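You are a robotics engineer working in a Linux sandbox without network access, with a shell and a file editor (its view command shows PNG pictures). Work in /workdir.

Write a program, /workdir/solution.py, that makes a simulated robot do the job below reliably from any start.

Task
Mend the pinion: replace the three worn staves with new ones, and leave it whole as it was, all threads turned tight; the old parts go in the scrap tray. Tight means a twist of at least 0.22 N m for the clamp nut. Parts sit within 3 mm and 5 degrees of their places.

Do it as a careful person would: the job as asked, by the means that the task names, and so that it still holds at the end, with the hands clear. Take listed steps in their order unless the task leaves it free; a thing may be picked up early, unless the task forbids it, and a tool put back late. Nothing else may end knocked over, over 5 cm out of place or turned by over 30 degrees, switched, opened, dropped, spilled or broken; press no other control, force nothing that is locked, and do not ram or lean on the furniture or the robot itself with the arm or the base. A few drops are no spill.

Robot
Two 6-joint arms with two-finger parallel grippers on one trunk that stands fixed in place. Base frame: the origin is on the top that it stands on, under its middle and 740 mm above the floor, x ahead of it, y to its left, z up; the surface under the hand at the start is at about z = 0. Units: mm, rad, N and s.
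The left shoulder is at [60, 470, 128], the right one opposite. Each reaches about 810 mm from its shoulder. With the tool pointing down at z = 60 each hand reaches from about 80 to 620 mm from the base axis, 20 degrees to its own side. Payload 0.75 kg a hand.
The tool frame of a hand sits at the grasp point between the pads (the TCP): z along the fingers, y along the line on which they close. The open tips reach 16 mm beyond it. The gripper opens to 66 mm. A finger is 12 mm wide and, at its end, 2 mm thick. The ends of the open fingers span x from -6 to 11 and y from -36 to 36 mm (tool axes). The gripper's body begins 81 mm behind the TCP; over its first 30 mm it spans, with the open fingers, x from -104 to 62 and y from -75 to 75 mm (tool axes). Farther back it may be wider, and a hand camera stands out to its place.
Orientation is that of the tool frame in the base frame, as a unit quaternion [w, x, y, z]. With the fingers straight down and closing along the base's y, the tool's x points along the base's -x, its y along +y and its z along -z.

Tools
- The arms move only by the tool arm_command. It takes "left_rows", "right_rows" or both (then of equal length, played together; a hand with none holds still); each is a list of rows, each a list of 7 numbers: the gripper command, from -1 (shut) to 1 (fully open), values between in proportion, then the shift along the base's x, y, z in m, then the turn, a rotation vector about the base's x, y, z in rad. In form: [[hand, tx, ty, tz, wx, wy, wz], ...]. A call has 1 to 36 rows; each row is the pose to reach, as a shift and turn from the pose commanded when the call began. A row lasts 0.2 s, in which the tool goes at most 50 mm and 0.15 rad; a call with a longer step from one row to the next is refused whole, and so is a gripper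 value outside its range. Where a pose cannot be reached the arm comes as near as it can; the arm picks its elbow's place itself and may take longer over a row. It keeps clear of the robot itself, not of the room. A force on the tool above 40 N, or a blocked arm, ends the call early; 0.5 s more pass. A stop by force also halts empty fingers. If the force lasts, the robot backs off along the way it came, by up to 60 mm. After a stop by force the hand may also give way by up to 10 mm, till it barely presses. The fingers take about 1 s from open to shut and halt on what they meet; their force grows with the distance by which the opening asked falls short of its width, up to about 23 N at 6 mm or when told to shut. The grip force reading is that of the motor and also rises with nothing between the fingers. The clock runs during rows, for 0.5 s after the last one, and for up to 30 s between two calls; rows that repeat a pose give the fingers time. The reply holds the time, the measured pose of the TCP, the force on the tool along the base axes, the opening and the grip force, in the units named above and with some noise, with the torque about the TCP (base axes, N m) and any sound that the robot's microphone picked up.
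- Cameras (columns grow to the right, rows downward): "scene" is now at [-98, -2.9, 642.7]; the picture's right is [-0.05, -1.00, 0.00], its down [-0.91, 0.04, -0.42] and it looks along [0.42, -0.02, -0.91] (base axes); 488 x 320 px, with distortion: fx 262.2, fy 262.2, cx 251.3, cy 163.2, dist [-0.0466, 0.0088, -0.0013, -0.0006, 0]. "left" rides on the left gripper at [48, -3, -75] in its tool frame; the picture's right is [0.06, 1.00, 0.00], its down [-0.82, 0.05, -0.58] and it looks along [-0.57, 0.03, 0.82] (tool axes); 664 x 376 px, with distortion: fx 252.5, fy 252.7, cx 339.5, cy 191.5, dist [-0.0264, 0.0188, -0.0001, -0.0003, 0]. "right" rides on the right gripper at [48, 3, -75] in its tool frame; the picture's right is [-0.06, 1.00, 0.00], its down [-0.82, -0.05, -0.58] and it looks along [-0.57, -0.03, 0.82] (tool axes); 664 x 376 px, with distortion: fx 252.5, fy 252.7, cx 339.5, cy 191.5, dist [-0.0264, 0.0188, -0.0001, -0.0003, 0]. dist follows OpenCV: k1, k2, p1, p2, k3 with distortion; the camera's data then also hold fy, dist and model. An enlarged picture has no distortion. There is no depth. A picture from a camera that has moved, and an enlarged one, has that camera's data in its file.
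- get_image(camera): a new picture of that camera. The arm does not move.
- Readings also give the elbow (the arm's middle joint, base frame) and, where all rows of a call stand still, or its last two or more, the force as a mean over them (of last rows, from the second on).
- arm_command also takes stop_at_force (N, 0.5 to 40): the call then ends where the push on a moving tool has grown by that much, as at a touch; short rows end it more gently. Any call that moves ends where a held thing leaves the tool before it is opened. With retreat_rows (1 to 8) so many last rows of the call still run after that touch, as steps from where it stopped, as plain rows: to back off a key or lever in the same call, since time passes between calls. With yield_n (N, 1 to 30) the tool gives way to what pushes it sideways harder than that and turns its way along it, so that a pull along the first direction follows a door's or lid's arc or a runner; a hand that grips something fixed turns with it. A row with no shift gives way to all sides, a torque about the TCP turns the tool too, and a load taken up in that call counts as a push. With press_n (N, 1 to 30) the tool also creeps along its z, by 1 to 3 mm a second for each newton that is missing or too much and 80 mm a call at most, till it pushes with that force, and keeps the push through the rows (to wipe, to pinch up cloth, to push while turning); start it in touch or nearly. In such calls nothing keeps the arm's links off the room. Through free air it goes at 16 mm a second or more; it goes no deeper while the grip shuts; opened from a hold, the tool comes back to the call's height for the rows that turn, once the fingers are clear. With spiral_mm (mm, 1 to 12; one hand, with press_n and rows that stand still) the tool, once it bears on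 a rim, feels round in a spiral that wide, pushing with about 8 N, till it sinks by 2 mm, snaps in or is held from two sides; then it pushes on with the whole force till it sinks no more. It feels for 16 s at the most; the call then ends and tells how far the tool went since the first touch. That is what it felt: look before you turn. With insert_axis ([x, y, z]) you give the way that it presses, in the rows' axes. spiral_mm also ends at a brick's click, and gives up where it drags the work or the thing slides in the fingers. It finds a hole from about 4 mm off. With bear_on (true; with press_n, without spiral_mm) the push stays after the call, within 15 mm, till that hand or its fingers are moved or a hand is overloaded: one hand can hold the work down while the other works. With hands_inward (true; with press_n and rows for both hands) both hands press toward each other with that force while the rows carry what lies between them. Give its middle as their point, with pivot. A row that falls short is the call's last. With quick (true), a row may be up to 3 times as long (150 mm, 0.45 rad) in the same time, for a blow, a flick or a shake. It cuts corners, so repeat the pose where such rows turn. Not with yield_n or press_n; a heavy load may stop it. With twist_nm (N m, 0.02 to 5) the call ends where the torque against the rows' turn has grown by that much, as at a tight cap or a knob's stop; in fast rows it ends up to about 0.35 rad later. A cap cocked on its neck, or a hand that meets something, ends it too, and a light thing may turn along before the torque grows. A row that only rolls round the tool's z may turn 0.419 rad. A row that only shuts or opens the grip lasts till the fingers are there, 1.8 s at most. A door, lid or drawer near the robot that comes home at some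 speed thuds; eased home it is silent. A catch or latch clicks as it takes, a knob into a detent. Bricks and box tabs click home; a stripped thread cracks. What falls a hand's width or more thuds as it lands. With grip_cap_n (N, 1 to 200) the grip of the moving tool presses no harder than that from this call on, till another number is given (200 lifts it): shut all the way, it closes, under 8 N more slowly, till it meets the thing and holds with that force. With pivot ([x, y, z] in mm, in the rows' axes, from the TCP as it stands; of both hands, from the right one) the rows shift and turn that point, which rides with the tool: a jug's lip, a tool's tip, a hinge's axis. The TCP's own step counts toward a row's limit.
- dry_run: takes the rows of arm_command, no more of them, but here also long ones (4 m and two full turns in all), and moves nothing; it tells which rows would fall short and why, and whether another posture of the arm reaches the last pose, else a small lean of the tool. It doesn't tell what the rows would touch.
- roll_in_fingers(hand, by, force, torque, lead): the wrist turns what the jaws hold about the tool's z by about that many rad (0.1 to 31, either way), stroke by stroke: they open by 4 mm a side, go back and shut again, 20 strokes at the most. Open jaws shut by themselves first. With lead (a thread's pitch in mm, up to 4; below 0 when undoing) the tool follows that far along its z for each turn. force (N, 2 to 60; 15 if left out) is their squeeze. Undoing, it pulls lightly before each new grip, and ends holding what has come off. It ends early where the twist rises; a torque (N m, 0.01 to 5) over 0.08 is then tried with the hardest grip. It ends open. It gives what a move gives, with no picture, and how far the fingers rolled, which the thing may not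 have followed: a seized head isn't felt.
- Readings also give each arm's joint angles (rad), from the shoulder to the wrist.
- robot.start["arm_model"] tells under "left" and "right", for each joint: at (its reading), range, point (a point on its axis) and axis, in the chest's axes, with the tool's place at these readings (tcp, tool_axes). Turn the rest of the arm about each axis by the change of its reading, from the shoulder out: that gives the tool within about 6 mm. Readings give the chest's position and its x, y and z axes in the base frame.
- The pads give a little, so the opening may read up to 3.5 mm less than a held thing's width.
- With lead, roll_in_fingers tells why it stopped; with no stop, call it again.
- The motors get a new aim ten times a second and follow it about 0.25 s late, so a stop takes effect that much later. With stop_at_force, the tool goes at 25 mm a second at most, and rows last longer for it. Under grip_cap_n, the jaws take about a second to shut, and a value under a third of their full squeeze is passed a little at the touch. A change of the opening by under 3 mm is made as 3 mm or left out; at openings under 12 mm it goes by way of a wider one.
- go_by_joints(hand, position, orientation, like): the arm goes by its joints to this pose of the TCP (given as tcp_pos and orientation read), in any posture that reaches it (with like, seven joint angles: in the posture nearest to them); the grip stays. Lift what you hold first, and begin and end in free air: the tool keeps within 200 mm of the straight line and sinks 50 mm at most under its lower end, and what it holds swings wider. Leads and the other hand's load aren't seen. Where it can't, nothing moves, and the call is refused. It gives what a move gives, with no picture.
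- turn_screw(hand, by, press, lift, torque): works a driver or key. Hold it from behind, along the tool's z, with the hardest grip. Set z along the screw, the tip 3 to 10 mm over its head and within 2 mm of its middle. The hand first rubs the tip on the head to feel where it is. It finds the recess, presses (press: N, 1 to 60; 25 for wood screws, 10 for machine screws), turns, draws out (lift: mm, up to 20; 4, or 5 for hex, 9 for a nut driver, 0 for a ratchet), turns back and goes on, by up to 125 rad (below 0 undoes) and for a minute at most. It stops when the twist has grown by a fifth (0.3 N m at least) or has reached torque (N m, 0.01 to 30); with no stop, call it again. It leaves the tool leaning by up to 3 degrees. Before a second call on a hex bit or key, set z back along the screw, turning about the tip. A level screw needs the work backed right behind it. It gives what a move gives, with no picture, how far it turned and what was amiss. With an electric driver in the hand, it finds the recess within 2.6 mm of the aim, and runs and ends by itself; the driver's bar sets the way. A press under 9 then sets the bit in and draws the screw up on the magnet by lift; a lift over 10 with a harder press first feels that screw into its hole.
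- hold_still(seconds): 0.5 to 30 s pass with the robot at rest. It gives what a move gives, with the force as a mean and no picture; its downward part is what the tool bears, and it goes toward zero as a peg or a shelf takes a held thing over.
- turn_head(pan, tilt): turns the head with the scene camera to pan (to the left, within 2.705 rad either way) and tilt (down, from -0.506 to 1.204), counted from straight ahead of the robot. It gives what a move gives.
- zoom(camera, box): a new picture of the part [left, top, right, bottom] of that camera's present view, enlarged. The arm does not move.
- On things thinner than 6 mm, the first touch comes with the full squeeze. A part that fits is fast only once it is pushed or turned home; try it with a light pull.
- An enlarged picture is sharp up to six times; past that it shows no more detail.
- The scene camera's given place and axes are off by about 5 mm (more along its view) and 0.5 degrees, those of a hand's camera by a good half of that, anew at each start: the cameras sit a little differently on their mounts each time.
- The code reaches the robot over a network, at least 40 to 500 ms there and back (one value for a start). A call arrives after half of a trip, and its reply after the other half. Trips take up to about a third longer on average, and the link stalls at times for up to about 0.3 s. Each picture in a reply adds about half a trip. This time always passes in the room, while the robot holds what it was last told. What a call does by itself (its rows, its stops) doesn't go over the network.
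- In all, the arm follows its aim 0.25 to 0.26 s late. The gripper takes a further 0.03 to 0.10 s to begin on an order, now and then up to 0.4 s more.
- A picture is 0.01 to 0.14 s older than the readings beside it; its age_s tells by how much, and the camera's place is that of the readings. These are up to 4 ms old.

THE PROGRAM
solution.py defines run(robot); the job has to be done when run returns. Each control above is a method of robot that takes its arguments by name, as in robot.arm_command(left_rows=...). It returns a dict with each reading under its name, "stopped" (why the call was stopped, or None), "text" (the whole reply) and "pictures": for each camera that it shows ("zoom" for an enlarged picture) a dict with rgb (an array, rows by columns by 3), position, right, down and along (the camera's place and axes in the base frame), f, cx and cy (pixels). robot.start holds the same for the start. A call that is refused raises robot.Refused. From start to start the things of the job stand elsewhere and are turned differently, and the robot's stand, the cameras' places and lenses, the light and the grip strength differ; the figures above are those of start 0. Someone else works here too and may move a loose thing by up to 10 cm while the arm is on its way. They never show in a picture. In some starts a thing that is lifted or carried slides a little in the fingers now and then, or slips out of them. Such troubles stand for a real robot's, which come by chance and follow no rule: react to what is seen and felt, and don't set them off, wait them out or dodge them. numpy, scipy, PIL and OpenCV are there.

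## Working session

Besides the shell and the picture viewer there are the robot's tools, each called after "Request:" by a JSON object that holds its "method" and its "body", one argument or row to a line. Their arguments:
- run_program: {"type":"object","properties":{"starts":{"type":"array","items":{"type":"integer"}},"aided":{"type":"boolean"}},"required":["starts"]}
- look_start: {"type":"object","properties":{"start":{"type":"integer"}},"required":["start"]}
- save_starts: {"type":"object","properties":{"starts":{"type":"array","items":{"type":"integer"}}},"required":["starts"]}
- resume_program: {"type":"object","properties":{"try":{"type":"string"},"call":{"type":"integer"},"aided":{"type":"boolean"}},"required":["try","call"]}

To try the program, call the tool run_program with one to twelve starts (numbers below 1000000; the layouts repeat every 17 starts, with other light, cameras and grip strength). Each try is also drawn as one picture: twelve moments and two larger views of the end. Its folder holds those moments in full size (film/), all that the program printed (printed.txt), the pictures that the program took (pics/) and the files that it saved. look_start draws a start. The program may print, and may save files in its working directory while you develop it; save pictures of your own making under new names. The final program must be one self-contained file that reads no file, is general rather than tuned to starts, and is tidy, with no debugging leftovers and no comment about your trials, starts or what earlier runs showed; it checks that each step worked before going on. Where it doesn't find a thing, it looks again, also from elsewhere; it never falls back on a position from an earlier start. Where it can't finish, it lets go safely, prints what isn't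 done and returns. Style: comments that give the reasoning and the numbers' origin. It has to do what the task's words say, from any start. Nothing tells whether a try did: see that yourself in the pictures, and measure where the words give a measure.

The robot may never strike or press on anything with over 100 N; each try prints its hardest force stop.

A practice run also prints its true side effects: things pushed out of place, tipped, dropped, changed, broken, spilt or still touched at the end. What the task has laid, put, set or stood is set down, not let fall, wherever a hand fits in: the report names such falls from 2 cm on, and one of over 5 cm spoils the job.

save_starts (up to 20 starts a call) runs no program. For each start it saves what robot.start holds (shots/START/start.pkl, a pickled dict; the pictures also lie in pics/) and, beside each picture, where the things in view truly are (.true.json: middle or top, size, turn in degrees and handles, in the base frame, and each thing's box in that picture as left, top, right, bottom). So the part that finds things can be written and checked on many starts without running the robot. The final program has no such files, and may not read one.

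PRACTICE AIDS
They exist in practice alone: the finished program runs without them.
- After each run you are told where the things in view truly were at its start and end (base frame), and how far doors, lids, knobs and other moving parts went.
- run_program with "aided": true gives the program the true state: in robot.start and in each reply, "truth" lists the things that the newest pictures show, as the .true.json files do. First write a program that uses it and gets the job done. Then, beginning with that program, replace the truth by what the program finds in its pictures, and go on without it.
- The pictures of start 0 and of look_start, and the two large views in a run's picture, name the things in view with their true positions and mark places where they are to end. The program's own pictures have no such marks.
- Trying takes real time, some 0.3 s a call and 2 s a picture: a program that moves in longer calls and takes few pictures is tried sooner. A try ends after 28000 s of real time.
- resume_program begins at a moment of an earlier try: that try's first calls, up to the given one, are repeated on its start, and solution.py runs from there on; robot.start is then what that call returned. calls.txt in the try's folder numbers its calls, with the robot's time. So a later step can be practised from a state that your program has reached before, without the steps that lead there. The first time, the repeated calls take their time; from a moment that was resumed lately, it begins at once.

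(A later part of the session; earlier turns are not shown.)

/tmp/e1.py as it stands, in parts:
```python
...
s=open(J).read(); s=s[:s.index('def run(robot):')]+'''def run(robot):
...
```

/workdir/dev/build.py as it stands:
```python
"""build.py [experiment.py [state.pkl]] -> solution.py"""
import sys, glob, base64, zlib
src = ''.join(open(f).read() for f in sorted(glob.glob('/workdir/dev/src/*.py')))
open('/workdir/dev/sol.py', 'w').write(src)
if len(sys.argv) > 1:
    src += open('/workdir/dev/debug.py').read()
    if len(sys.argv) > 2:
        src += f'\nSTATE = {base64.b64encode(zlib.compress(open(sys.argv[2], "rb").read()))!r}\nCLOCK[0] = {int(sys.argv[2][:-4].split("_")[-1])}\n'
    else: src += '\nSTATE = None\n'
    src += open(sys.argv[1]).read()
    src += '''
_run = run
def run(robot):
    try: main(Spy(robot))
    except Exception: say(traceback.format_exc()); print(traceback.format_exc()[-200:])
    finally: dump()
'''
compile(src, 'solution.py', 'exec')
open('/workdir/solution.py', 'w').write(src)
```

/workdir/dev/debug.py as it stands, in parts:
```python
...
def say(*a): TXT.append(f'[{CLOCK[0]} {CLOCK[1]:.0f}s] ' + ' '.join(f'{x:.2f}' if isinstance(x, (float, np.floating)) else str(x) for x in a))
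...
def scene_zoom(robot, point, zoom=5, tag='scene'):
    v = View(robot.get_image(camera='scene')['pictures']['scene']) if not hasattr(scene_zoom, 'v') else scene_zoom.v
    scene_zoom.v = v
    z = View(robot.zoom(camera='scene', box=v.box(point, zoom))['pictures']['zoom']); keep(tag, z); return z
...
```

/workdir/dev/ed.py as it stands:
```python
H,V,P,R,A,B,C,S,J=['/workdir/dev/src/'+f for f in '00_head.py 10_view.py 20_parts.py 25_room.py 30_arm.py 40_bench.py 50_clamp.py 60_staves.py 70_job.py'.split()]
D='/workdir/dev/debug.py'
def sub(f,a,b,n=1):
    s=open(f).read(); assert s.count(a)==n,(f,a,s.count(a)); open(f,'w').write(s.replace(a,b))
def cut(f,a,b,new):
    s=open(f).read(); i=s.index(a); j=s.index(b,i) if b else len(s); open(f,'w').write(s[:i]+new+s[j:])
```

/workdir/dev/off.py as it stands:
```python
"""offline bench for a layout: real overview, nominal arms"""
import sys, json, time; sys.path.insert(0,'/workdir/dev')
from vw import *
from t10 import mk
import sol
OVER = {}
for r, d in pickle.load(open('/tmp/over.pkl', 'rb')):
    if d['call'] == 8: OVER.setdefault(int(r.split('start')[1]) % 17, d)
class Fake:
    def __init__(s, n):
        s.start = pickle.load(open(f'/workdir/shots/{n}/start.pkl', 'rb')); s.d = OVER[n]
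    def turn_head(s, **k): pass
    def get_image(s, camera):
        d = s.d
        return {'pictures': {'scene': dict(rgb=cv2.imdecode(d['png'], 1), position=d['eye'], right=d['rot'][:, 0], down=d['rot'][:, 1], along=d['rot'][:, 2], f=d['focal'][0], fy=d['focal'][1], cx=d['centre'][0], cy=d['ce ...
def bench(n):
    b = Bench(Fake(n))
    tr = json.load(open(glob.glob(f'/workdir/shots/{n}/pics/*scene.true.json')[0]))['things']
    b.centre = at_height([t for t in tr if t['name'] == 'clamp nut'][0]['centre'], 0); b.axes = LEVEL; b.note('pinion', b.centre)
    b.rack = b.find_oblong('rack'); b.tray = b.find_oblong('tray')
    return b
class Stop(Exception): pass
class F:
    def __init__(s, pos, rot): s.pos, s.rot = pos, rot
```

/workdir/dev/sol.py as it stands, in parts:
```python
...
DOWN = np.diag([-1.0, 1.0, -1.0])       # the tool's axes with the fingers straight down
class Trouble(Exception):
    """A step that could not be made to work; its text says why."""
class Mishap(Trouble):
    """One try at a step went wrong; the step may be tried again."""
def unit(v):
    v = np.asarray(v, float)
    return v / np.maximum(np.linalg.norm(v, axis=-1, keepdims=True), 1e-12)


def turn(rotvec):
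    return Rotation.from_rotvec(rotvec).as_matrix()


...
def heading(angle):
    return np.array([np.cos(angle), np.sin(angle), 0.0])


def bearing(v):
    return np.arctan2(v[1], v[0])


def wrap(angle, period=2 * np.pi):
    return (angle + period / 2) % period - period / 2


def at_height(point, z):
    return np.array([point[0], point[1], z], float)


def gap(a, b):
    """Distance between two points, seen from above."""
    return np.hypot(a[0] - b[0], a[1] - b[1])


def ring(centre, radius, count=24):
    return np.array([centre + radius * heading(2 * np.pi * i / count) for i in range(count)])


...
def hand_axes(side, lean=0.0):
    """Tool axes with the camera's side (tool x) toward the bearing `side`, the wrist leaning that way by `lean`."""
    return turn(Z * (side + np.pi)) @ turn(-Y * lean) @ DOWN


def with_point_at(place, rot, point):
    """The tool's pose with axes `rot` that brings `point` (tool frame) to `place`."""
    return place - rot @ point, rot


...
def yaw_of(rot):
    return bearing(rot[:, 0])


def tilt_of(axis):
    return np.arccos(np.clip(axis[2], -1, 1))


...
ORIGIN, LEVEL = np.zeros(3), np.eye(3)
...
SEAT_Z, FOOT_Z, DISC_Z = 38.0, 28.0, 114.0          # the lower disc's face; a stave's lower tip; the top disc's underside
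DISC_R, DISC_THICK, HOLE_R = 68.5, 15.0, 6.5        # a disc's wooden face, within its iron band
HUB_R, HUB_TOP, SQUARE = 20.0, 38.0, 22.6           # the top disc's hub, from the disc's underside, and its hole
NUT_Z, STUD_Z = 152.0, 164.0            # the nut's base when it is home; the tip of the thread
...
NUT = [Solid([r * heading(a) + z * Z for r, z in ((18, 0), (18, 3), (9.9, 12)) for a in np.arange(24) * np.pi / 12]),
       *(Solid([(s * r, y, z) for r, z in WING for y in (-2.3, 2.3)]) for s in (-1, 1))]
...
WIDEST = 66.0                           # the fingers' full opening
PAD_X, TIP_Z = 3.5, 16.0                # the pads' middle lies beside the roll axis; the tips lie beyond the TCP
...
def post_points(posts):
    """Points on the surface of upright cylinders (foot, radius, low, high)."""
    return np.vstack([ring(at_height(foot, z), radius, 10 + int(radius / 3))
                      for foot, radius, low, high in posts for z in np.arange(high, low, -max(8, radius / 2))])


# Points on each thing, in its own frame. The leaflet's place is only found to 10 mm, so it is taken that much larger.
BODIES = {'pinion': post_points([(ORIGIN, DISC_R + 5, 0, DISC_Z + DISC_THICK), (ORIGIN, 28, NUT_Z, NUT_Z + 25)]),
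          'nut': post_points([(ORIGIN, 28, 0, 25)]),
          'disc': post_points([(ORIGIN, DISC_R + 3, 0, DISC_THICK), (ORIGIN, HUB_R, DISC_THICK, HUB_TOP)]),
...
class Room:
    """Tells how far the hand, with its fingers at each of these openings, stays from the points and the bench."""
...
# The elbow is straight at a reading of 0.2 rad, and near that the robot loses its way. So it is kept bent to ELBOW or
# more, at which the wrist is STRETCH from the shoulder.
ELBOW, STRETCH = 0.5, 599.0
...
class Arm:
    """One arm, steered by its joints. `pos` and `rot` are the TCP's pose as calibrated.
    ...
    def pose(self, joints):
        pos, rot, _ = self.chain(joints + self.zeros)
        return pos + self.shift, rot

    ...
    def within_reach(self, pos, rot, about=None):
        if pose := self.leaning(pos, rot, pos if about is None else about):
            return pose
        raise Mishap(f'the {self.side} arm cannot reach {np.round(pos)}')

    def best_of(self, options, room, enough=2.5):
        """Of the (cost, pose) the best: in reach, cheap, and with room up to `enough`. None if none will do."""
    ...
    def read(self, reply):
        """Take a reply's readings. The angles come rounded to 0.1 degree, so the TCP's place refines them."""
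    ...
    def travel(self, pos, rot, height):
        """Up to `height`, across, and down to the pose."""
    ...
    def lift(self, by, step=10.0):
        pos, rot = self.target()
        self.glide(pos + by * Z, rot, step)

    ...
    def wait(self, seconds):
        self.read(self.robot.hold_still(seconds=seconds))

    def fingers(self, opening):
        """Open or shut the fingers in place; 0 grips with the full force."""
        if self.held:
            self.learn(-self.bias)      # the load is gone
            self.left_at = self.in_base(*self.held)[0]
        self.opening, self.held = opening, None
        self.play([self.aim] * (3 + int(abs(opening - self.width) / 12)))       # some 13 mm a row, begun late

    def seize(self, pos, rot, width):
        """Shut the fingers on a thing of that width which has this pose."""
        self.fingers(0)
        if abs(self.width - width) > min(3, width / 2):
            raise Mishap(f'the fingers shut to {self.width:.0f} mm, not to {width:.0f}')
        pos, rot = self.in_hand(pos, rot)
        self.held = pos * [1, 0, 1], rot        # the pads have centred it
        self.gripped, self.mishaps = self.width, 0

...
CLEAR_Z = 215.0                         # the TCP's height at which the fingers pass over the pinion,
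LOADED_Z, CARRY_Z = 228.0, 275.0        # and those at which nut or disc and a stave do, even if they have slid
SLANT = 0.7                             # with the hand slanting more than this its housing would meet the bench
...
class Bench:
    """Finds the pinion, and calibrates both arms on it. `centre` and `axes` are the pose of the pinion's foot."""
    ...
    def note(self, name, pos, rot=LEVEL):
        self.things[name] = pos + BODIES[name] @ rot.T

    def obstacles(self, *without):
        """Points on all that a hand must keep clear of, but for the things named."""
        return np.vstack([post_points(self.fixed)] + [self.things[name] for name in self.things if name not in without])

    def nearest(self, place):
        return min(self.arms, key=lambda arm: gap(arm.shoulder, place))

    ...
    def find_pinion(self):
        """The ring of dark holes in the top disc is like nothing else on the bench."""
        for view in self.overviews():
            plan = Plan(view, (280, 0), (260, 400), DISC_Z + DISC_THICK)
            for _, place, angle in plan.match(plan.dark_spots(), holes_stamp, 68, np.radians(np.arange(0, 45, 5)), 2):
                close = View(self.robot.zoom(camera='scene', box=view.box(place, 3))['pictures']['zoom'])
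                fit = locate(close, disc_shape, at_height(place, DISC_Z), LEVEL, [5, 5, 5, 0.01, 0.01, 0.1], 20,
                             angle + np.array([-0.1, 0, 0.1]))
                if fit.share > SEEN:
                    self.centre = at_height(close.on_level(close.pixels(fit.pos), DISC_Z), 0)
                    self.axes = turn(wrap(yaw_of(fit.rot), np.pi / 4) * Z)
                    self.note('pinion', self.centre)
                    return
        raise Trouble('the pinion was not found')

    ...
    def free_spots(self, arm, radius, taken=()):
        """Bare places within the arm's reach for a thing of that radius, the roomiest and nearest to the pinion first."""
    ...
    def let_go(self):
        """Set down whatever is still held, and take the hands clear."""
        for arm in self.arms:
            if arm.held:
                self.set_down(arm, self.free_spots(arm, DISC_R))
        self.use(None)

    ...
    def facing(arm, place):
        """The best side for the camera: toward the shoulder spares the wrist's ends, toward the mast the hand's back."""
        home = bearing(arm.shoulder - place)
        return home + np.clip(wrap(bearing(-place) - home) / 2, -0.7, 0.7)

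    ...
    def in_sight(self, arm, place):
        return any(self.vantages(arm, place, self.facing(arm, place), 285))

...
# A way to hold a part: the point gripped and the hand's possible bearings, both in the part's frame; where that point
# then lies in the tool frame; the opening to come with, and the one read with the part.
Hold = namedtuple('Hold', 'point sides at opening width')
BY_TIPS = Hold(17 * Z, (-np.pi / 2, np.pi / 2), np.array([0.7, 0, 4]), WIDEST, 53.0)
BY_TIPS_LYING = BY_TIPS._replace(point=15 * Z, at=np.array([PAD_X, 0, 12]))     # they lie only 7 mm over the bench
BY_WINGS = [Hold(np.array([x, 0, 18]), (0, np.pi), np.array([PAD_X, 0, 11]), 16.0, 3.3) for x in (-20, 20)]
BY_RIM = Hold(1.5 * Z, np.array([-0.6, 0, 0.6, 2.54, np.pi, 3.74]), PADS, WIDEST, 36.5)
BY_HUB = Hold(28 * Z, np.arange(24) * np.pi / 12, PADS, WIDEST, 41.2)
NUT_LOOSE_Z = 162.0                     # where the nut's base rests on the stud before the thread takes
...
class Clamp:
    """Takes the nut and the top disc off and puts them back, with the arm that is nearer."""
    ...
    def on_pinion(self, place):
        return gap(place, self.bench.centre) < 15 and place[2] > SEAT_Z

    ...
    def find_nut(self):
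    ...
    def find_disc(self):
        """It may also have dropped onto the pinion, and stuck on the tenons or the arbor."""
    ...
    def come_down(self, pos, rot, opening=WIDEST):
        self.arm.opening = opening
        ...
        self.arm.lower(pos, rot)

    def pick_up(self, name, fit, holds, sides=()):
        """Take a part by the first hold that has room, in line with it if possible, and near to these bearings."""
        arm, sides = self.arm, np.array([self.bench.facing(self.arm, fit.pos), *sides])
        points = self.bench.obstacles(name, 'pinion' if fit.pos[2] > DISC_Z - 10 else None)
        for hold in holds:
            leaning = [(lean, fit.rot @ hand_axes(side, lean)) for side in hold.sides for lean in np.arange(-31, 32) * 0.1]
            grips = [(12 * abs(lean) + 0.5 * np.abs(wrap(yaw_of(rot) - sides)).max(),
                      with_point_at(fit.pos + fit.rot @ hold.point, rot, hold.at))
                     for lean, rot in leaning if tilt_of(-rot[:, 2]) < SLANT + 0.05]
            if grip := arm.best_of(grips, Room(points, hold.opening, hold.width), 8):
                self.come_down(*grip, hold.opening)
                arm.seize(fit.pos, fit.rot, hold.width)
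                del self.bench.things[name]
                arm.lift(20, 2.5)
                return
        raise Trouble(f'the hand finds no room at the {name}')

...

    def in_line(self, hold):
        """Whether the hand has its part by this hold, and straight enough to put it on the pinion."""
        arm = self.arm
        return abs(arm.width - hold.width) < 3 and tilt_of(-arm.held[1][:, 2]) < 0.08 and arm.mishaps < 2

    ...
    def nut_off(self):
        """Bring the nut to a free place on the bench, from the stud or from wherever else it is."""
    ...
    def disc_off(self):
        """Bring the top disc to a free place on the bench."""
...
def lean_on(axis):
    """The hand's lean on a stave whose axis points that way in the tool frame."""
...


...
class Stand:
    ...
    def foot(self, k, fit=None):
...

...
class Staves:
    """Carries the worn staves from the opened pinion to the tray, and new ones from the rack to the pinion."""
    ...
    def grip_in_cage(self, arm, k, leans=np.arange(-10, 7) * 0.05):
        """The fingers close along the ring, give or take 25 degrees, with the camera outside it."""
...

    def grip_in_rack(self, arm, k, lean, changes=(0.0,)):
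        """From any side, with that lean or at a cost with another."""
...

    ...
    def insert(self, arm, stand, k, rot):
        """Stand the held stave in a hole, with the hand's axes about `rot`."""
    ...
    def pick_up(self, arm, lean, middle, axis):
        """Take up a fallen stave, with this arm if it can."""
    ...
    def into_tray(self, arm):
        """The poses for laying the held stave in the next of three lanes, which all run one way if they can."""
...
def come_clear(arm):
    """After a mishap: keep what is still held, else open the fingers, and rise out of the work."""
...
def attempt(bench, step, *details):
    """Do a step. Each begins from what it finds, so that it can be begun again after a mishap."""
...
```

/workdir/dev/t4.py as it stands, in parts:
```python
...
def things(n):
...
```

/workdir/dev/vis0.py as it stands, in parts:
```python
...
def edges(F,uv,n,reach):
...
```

View /workdir/pics/m.png

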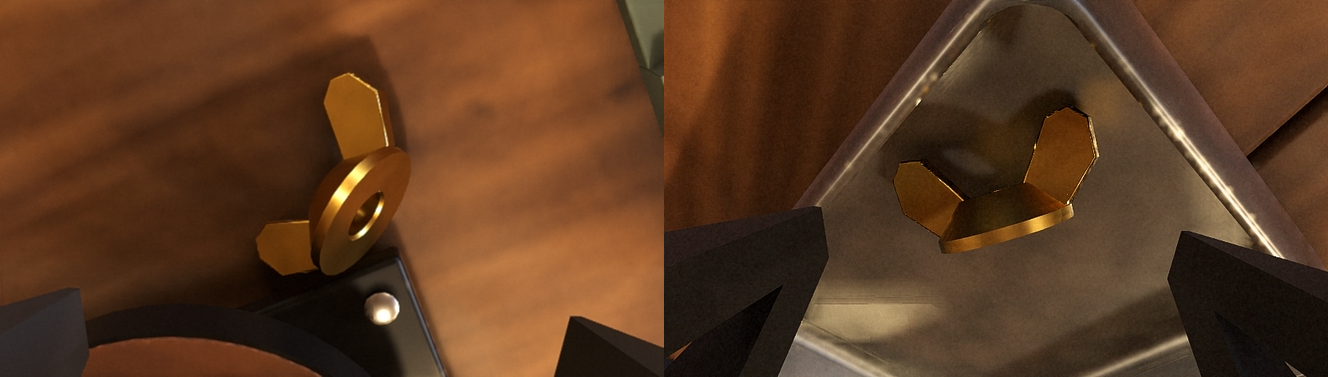

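```bash
cd /workdir && python3 - <<'EOF'
import sys; sys.path.insert(0,'dev')
from ed import *
sub(R, """BODIES = {'pinion': post_points([(ORIGIN, DISC_R + 5, 0, DISC_Z + DISC_THICK), (ORIGIN, 28, NUT_Z, NUT_Z + 25)]),
""", """BODIES = {'pinion': post_points([(ORIGIN, DISC_R + 5, 0, DISC_Z + DISC_THICK), (ORIGIN, HUB_R, DISC_Z + 20, NUT_Z),
                                 (ORIGIN, 5, NUT_Z, STUD_Z)]),
""")
sub(B, """                    self.note('pinion', self.centre)
""", """                    self.note('pinion', self.centre)
                    self.note('nut', self.centre + NUT_Z * Z)
""")
sub(A, '''    def seize(self, pos, rot, width):
        """Shut the fingers on a thing of that width which has this pose."""
        self.fingers(0)
        if abs(self.width - width) > min(3, width / 2):''', '''    def seize(self, pos, rot, width, slack=3.0):
        """Shut the fingers on a thing which has this pose, and that width give or take `slack`."""
        self.fingers(0)
        if abs(self.width - width) > slack:''')
sub(C, """# then lies in the tool frame; the opening to come with, and the one read with the part.
Hold = namedtuple('Hold', 'point sides at opening width')""", """# then lies in the tool frame; the opening to come with, the one read with the part, and how far that may be off.
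Hold = namedtuple('Hold', 'point sides at opening width slack', defaults=[3.0])""")
sub(C, "np.array([PAD_X, 0, 11]), 16.0, 3.3) for x", "np.array([PAD_X, 0, 11]), 16.0, 3.3, 1.6) for x")
sub(C, """BY_HUB = """, """ANYHOW = Hold(9 * Z, np.arange(24) * np.pi / 12, np.array([PAD_X, 0, TIP_Z]), 46.0, 22.0, 19.0)
BY_HUB = """)
cut(C, "    def pick_up(self, name, fit", "    def in_line(", '''    def pick_up(self, name, pos, rot, holds, sides=()):
        """Take a part by the first hold that has room, in line with it if possible, and near to these bearings."""
        arm, sides = self.arm, np.array([self.bench.facing(self.arm, pos), *sides])
        points = self.bench.obstacles(name, 'pinion' if self.on_pinion(pos) else None)
        for hold in holds:
            leaning = [(lean, rot @ hand_axes(side, lean)) for side in hold.sides for lean in np.arange(-31, 32) * 0.1]
            grips = [(12 * abs(lean) + 0.5 * np.abs(wrap(yaw_of(axes) - sides)).max(),
                      with_point_at(pos + rot @ hold.point, axes, hold.at))
                     for lean, axes in leaning if tilt_of(-axes[:, 2]) < SLANT + 0.05]
            if grip := arm.best_of(grips, Room(points, hold.opening, hold.width), 8):
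                self.come_down(*grip, hold.opening)
                arm.seize(pos, rot, hold.width, hold.slack)
                del self.bench.things[name]
                arm.lift(20, 2.5)
                return True
        return False

    def take_nut(self, fit):
        """If no proper hold has room, the fingers shut across its cone as it comes, which will do for moving it."""
        tilt, cone = tilt_of(fit.rot[:, 2]), at_height(fit.pos + 7 * fit.rot[:, 2], self.nut[2])
        holds = [BY_TIPS, *BY_WINGS] if tilt < 1 else [BY_TIPS_LYING] + [BY_RIM] * int(tilt > 2.5)
        if not (self.pick_up('nut', fit.pos, fit.rot, holds) or self.pick_up('nut', cone, turn(self.wings * Z), [ANYHOW])):
            raise Trouble('the hand finds no room at the nut')

    def take_disc(self, fit):
        """The turn that it needs to go home is shared out between the hand's bearings here and over the pinion."""
        at_home = self.side + yaw_of(fit.rot) - yaw_of(self.disc_home[1])
        if not self.pick_up('disc', fit.pos, fit.rot, [BY_HUB], [at_home]):
            raise Trouble('the hand finds no room at the top disc')
        if self.on_pinion(fit.pos):
            self.arm.lift(CLEAR_Z - self.arm.pos[2], 5)

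''')
sub(C, "ANYHOW = Hold(9 * Z, np.arange(24) * np.pi / 12,", "ANYHOW = Hold(9 * Z, np.arange(-2, 3) * 0.25 + [[0], [np.pi]],")
sub(C, "for side in hold.sides for lean", "for side in np.ravel(hold.sides) for lean")
EOF
python3 dev/build.py && cat > dev/t30.py <<'EOF'
"""share of places at which a lying nut has no hold"""
from off import *
from multiprocessing import Pool
def one(n):
    b = bench(n); b.note('nut', b.centre + NUT_Z * Z); c = Clamp(b); arm = c.arm; rng = np.random.default_rng(n)
    got = []
    def come(pos, rot, opening): got.append(opening); raise Stop
    c.come_down = come
    res = []
    for i in range(14):
        kind = ('pinion', 'disc', 'tray')[0 if i < 8 else 1 if i < 11 else 2]
        while True:
            yaw = rng.uniform(0, 6.28); rot = turn(yaw * Z) @ turn(2.13 * X)
            if kind == 'pinion': p = b.centre + heading(rng.uniform(0, 6.28)) * rng.uniform(88, 140); z = 0
            elif kind == 'disc': p = b.centre + heading(rng.uniform(0, 6.28)) * rng.uniform(38, 58); z = 129
            else: p = b.tray[0] + turn(b.tray[1] * Z) @ [rng.uniform(-65, 65), rng.uniform(-45, 45), 0]; z = 4
            pos = at_height(p, z + 15.2)
            pts = pos + np.vstack([s.edges[::5, 0] for s in NUT]) @ rot.T
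            ob = b.obstacles('nut')
            if np.min(np.linalg.norm(pts[:, None, :2] - ob[ob[:, 2] > z + 4][None, :, :2], axis=2)) > (3 if kind != 'disc' else 2) and gap(p, ORIGIN) > 85 or kind == 'disc' and np.min(np.hypot(*(pts - b.centre)[:, :2].T)) > 20: break
        c.nut, c.wings = pos + 12 * rot[:, 2] - 12 * Z, yaw; got.clear()
        try: c.take_nut(F(pos, rot))
        except Stop: res.append((kind, 'tips' if got[0] == WIDEST else 'any'))
        except Trouble: res.append((kind, 'NONE')); print(n, kind, (p - b.centre)[:2].round(), round(gap(p, b.centre)), 'mast', round(gap(p, ORIGIN)), 'wings rel', np.degrees(wrap(yaw - bearing(p - b.centre), np.pi)).round(), flush=True)
    return res
if __name__ == '__main__':
    from collections import Counter
    print(sorted(Counter(sum(Pool(2).map(one, [n for n in range(17) if n in OVER]), [])).items()))
EOF
cd dev && time python3 t30.py
```

```text
2 pinion [-54. -96.] 110 mast 107 wings rel -85.0
0 pinion [ 76. -88.] 116 mast 275 wings rel -67.0
2 pinion [121. -25.] 124 mast 266 wings rel 60.0
2 pinion [ 99. -81.] 128 mast 248 wings rel 43.0
0 tray [   9. -253.] 254 mast 295 wings rel 48.0
2 pinion [ 93. -75.] 120 mast 241 wings rel 17.0
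1 pinion [73. 81.] 109 mast 325 wings rel -65.0
1 pinion [-10. 127.] 127 mast 263 wings rel -21.0
1 pinion [-138.   13.] 139 mast 107 wings rel -74.0
3 pinion [-108.  -65.] 126 mast 90 wings rel -56.0
1 pinion [ 74. 117.] 138 mast 336 wings rel 42.0
3 pinion [-97. -57.] 113 mast 100 wings rel -70.0
3 tray [ -44. -232.] 236 mast 244 wings rel -14.0
3 tray [ -23. -210.] 212 mast 242 wings rel 9.0
4 pinion [-138.  -10.] 139 mast 111 wings rel -25.0
6 pinion [120. -10.] 121 mast 317 wings rel -41.0
4 pinion [-114.    5.] 114 mast 139 wings rel 2.0
6 pinion [130. -18.] 131 mast 326 wings rel 11.0
6 pinion [94. 29.] 99 mast 298 wings rel 85.0
4 tray [  54. -215.] 222 mast 347 wings rel -36.0
6 pinion [-91. -23.] 94 mast 106 wings rel 79.0
6 tray [  -5. -309.] 310 mast 330 wings rel 41.0
6 tray [ -19. -239.] 239 mast 265 wings rel -62.0
6 tray [  67. -273.] 282 mast 351 wings rel -5.0
5 pinion [108.  44.] 117 mast 355 wings rel 42.0
7 pinion [  56. -117.] 129 mast 262 wings rel 66.0
7 pinion [-79. -83.] 115 mast 124 wings rel -76.0
7 pinion [ 1. 89.] 89 mast 235 wings rel 90.0
7 tray [  71. -332.] 340 mast 395 wings rel -15.0
8 pinion [104.  -9.] 105 mast 351 wings rel -58.0
7 tray [  61. -230.] 238 mast 319 wings rel 78.0
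8 pinion [ 74. -79.] 108 mast 321 wings rel -29.0
7 tray [  86. -333.] 344 mast 405 wings rel -69.0
8 tray [ -23. -242.] 243 mast 300 wings rel -66.0
8 tray [ -31. -354.] 356 mast 380 wings rel -89.0
8 tray [   2. -280.] 280 mast 344 wings rel -90.0
10 pinion [-95.  -7.] 95 mast 105 wings rel 49.0
10 pinion [ 60. -92.] 110 mast 260 wings rel -55.0
10 pinion [ 48. -94.] 106 mast 249 wings rel 47.0
10 pinion [   2. -131.] 131 mast 217 wings rel -64.0
10 pinion [ 78. 100.] 127 mast 307 wings rel -76.0
9 pinion [-27. 116.] 119 mast 288 wings rel 30.0
10 tray [  -0. -299.] 299 mast 324 wings rel -41.0
9 pinion [ 82. -43.] 93 mast 381 wings rel 47.0
10 tray [ -15. -216.] 217 mast 252 wings rel -33.0
10 tray [ -10. -310.] 310 mast 327 wings rel 34.0
13 pinion [  80. -103.] 130 mast 282 wings rel 3.0
12 pinion [ 92. -32.] 98 mast 387 wings rel -70.0
13 pinion [-94. -10.] 94 mast 106 wings rel -39.0
13 pinion [-101.    2.] 101 mast 103 wings rel -66.0
12 pinion [118. -63.] 134 mast 414 wings rel 9.0
12 pinion [112. -47.] 122 mast 407 wings rel 46.0
13 tray [ 113. -224.] 250 mast 358 wings rel -33.0
12 tray [ -22. -210.] 212 mast 322 wings rel -77.0
13 tray [  47. -221.] 226 mast 302 wings rel -64.0
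12 tray [  -2. -278.] 278 mast 378 wings rel -54.0
12 tray [ -72. -264.] 274 mast 316 wings rel -14.0
14 pinion [  51. -111.] 123 mast 353 wings rel -54.0
15 pinion [-135.   28.] 138 mast 91 wings rel -21.0
15 pinion [102.  64.] 120 mast 315 wings rel -68.0
14 tray [  -9. -187.] 187 mast 321 wings rel -10.0
15 pinion [-97. -42.] 106 mast 98 wings rel -71.0
15 pinion [112.  -2.] 112 mast 309 wings rel -66.0
15 pinion [-32. -85.] 91 mast 169 wings rel -44.0
15 tray [ -29. -161.] 163 mast 206 wings rel -18.0
16 pinion [ 50. 114.] 124 mast 349 wings rel 42.0
16 pinion [ 82. 112.] 139 mast 381 wings rel 55.0
16 pinion [113. -79.] 138 mast 431 wings rel -13.0
[(('disc', 'any'), 8), (('disc', 'tips'), 40), (('pinion', 'NONE'), 45), (('pinion', 'any'), 39), (('pinion', 'tips'), 44), (('tray', 'NONE'), 23), (('tray', 'any'), 14), (('tray', 'tips'), 11)]
real	0m30.004s
user	0m53.973s
sys	0m1.144s
```

```bash
cd /workdir/dev && python3 - <<'EOF'
s = open('t30.py').read()
s = s.replace("""        except Trouble: res.append""", """        except Trouble:
          c.arm = [a for a in b.arms if a is not arm][0]
          try: c.take_nut(F(pos, rot))
          except Stop: res.append((kind, 'other'))
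          except Trouble: res.append""").replace("flush=True)\n", "flush=True)\n          c.arm = arm\n")
open('t31.py', 'w').write(s)
EOF
time python3 t31.py
```

```text
2 pinion [121. -25.] 124 mast 266 wings rel 60.0
2 pinion [ 93. -75.] 120 mast 241 wings rel 17.0
3 pinion [-108.  -65.] 126 mast 90 wings rel -56.0
3 pinion [-97. -57.] 113 mast 100 wings rel -70.0
4 pinion [-138.  -10.] 139 mast 111 wings rel -25.0
4 pinion [-114.    5.] 114 mast 139 wings rel 2.0
6 pinion [120. -10.] 121 mast 317 wings rel -41.0
6 pinion [130. -18.] 131 mast 326 wings rel 11.0
6 pinion [94. 29.] 99 mast 298 wings rel 85.0
6 pinion [-91. -23.] 94 mast 106 wings rel 79.0
8 pinion [104.  -9.] 105 mast 351 wings rel -58.0
7 pinion [ 1. 89.] 89 mast 235 wings rel 90.0
9 pinion [ 82. -43.] 93 mast 381 wings rel 47.0
10 pinion [-95.  -7.] 95 mast 105 wings rel 49.0
10 pinion [ 78. 100.] 127 mast 307 wings rel -76.0
13 pinion [-94. -10.] 94 mast 106 wings rel -39.0
13 pinion [-101.    2.] 101 mast 103 wings rel -66.0
12 tray [ -22. -210.] 212 mast 322 wings rel -77.0
15 pinion [-135.   28.] 138 mast 91 wings rel -21.0
15 pinion [102.  64.] 120 mast 315 wings rel -68.0
15 pinion [-97. -42.] 106 mast 98 wings rel -71.0
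15 pinion [112.  -2.] 112 mast 309 wings rel -66.0
15 pinion [-32. -85.] 91 mast 169 wings rel -44.0
16 pinion [113. -79.] 138 mast 431 wings rel -13.0
[(('disc', 'any'), 8), (('disc', 'tips'), 40), (('pinion', 'NONE'), 23), (('pinion', 'any'), 39), (('pinion', 'other'), 22), (('pinion', 'tips'), 44), (('tray', 'NONE'), 1), (('tray', 'any'), 14), (('tray', 'other'), 22), (('tray', 'tips'), 11)]
real	0m37.430s
user	1m4.826s
sys	0m1.068s
```

```bash
cd /workdir && for d in 022_start1 027_start15 032_start27 032_start37 030_start0 027_start12; do echo "-- $d"; grep -A14 'STOPPED.*left the tool' runs/$d/say.txt | grep 'STOPPED\|FIT' | cut -c1-130 | head -9; done
```

```text
-- 022_start1
[126 320s] STOPPED arm_command stopped in row 4 (right hand): the held thing left the tool; the commanded pose is now the measured
[134 335s] FIT see_nut<find_nut [243.4   -9.09 160.56] moved [ 0.3  -0.23  1.12] [ 0.43 -0.94 -2.48] share 0.74 n 242
-- 027_start15
[121 375s] STOPPED arm_command stopped in row 6 (left hand): the held thing left the tool; the commanded pose is now the measured 
[129 395s] FIT see_nut<find_nut [200.36  34.22 161.23] moved [ 0.05 -0.08 -0.03] [ -0.56   0.57 166.12] share 0.67 n 223
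[131 398s] FIT see_nut<find_nut [200.3   34.28 161.31] moved [-0.06  0.06  0.07] [ -0.65   0.79 166.47] share 0.67 n 223
[136 415s] STOPPED arm_command stopped in row 7 (left hand): the held thing left the tool; the commanded pose is now the measured 
[144 435s] FIT see_nut<find_nut [200.24  34.24 161.82] moved [-0.06 -0.04  0.51] [ -0.85  -0.41 132.93] share 0.63 n 213
[146 438s] FIT see_nut<find_nut [200.48  34.11 161.37] moved [ 0.24 -0.14 -0.45] [ -1.06  -0.5  133.11] share 0.69 n 232
[151 456s] STOPPED arm_command stopped in row 6 (left hand): the held thing left the tool; the commanded pose is now the measured 
[159 476s] FIT see_nut<find_nut [200.28  34.13 161.09] moved [-0.2   0.03 -0.29] [-0.68 -0.07 95.52] share 0.71 n 196
[161 479s] FIT see_nut<find_nut [200.23  34.13 160.91] moved [-0.05 -0.01 -0.18] [-0.69 -0.07 95.53] share 0.70 n 196
-- 032_start27
[112 306s] STOPPED arm_command stopped in row 5 (left hand): the held thing left the tool; the commanded pose is now the measured 
[119 321s] FIT see_nut<find_nut [201.44  44.38 173.04] moved [-0.16 -0.02  0.9 ] [ -1.16   0.67 167.75] share 0.69 n 229
[124 333s] FIT see_nut<find_nut [201.18  44.64 173.2 ] moved [-0.26  0.27  0.16] [ -1.13   0.18 167.43] share 0.71 n 238
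-- 032_start37
[317 786s] STOPPED arm_command stopped in row 5 (left hand): the held thing left the tool; the commanded pose is now the measured 
[324 798s] FIT see_nut<find_nut [525.66 208.38  11.02] moved [ 4.49 -6.71 -0.02] [-0.34 -1.21 71.09] share 0.73 n 230
[334 825s] FIT see_held<_g [3.6  0.21 8.09] moved [ 0.13  0.16 -5.91] [ 0.57 -0.44 -0.04] share 0.74 n 197
-- 030_start0
[135 366s] STOPPED arm_command stopped in row 9 (left hand): the held thing left the tool; the commanded pose is now the measured 
[142 377s] FIT see_disc<find_disc [200.16  38.17 111.67] moved [ 7.75 -6.1  -1.64] [-0.03  0.64 44.94] share 0.22 n 56
[146 387s] FIT see_disc<find_disc [121.43 286.19  -1.49] moved [-11.57 -19.81  -1.49] [-1.3   1.07 63.13] share 0.18 n 46
[150 395s] FIT see_disc<find_disc [141.11 438.8   -0.31] moved [ 8.11 12.8  -0.31] [ 0.29 -0.27  9.76] share 0.16 n 42
-- 027_start12
[317 774s] STOPPED arm_command stopped in row 5 (left hand): the held thing left the tool; the commanded pose is now the measured 
[323 783s] FIT see_disc<find_disc [438.16 210.82   0.13] moved [-1.73 -0.68 -0.21] [-0.18 -0.04 24.31] share 0.94 n 274
[329 800s] FIT see_held<_g [ 3.77 -0.16  7.86] moved [ 0.27 -0.16 -0.14] [-0.07 -0.78  0.18] share 0.61 n 115
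```

```bash
cd /workdir/dev && cat > t32.py <<'EOF'
"""things moved by 50..100 mm: can they still be seen and taken?"""
from off import *
from multiprocessing import Pool
from scipy.spatial import cKDTree
def one(n):
    b = bench(n); b.note('nut', b.centre + NUT_Z * Z); c = Clamp(b); arm = c.arm; rng = np.random.default_rng(n)
    c.disc_home = (b.centre + DISC_Z * Z, LEVEL)
    got = []
    def stop(self, pos, rot, *a): got.append((pos, rot)); raise Stop
    Arm.travel = stop; Bench.use = lambda s, a: a
    def plan(f, *a):
        got.clear()
        try: f(*a)
        except Stop: return got[-1]
        except Trouble: return None
    home = {}
    for name, held, spots in (('nut', (np.array([.7, 0, 21]), DOWN.T @ turn(np.pi / 2 * Z)), lambda: b.free_spots(arm, 35, [ring(s, 95) for s in b.free_spots(arm, DISC_R)[:1]])),
                              ('disc', (np.array([3.5, 0, 36]), DOWN.T), lambda: b.free_spots(arm, DISC_R))):
        S = spots(); arm.held = held; pos, rot = plan(b.set_down, arm, S); arm.held = None
        home[name] = at_height(pos + rot @ held[0], 0), rot @ held[1]; b.note(name, *home[name])
    home['rack'], home['tray'] = (b.rack[0], turn(b.rack[1] * Z)), (b.tray[0], turn(b.tray[1] * Z))
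    res = []
    for name in ('nut', 'disc', 'rack', 'tray'):
        for i in range(8):
            for _ in range(200):
                p = home[name][0] + heading(rng.uniform(0, 6.28)) * rng.uniform(50, 100); rot = home[name][1]
                b.note(name, p, rot); ob = b.obstacles(name); ob = ob[ob[:, 2] < 60]
                sides = ConvexHull(b.things[name][:, :2]).equations
                if np.max(ob[:, :2] @ sides[:, :2].T + sides[:, 2], 1).min() > 8: break
            why = ''
            if name == 'nut':
                c.nut, c.wings = p, yaw_of(rot)
                why = 'sight' if not b.in_sight(arm, p + 12 * Z) else '' if plan(c.take_nut, F(p, rot)) else 'grip'
            elif name == 'disc':
                why = 'sight' if not b.in_sight(arm, p + 15 * Z) else '' if plan(c.take_disc, F(p, rot)) else 'grip'
            elif name == 'rack':
                s = Staves(b); s.rack.pos, s.rack.rot = p, rot; a = b.nearest(p); s.cage.filled -= {2, 4, 7}
                if not plan(s.see_rack, a): why = 'sight'
                for k, slot in zip((2, 4, 7), range(3)):
                    g = s.grip_in_cage(a, k)
                    if not g: why += ' cage'
                    elif not s.grip_in_rack(a, slot, lean_on(g[1][2]), np.arange(-4, 5) * 0.05): why += f' slot{slot}'
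                    s.cage.filled.add(k); s.rack.filled.discard(slot)
            else:
                s = Staves(b); s.tray = p, yaw_of(rot); a = b.nearest(p)
                if not plan(s.see_tray, a): why = 'sight'
                for k in (2, 4, 7):
                    g = s.grip_in_cage(a, k); foot = s.cage.foot(k)
                    a.held = (g[1].T @ (foot - g[0]), g[1].T); s.cage.filled.discard(k); s.scrapped = (2, 4, 7).index(k)
                    try: s.into_tray(a)
                    except Trouble: why += f' lay{k}'
                    a.held = None
            res.append((name, bool(why)))
            if why: print(f'L{n}', name, why, 'from', home[name][0][:2].round(), 'to', p[:2].round(), 'pinion', round(gap(p, b.centre)), 'mast', round(gap(p, ORIGIN)), 'shoulder', round(gap(p, (arm if name in ('nut', 'disc') else b.nearest(p)).shoulder)), flush=True)
        b.note(name, *home[name])
    return res
if __name__ == '__main__':
    from collections import Counter
    print(sorted(Counter(sum(Pool(2).map(one, [n for n in range(17) if n in OVER]), [])).items()))
EOF
time python3 t32.py
```

```text
[(('disc', False), 128), (('nut', False), 128), (('rack', False), 128), (('tray', False), 128)]
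real	1m31.539s
user	2m59.707s
sys	0m0.989s
```

```bash
cd /workdir && cat > dev/y12.py <<'EOF'
SEED = 0
def main(robot):
    """practice only: let nut and disc fall along their way, and fetch them again"""
    rng = np.random.default_rng(int(abs(robot.start['left_tcp_pos'][0] * robot.start['right_tcp_pos'][1]) * 100) + SEED)
    bench = Bench(robot); attempt(bench, bench.survey); clamp = Clamp(bench); arm = clamp.arm
    attempt(bench, clamp.nut_off)
    def take_nut(self):
        if not arm.held:
            if self.on_pinion((fit := self.find_nut()).pos):
                self.nut_off(); raise Mishap('was on the stud')
            self.take_nut(fit)
        if not self.in_line(BY_TIPS):
            self.nut_off(); raise Mishap('regrip')
    def take_disc(self):
        if not arm.held: self.take_disc(self.find_disc())
        if not self.in_line(BY_HUB):
            self.disc_off(); raise Mishap('regrip')
    def drop(name, spot, lo, hi):
        way = at_height(spot - bench.centre, 0); d = min(rng.uniform(lo, hi), np.linalg.norm(way))
        p = at_height(bench.centre + unit(way) * d, LOADED_Z)
        arm.travel(*arm.within_reach(p, hand_axes(clamp.side + rng.uniform(-1, 1))), LOADED_Z)
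        arm.fingers(WIDEST); arm.wait(1.5); say('!! SLIP', name, round(d), arm.pos.round()); come_clear(arm)
        scene_zoom(robot, at_height(p, 30), 1.6, 'dropped')
    out = []
    try:
        for i in range(NUT_DROPS):
            attempt(bench, take_nut.__get__(clamp)); drop('nut', clamp.nut, 10, 110)
            clamp.nut = bench.centre + NUT_LOOSE_Z * Z
            attempt(bench, clamp.nut_off); out.append('n')
    except Trouble as e: out.append(f'NUT {e}')
    try:
        attempt(bench, clamp.disc_off)
        for i in range(DISC_DROPS):
            attempt(bench, take_disc.__get__(clamp)); drop('disc', clamp.disc, 10, 230)
            clamp.disc = bench.centre + DISC_Z * Z
            attempt(bench, clamp.disc_off); out.append('d')
    except Trouble as e: out.append(f'DISC {e}')
    print(*out); say('OUT', *out)
    bench.let_go()
NUT_DROPS, DISC_DROPS = 6, 4
EOF
python3 dev/build.py dev/y12.py
```

```text
(no output)
```

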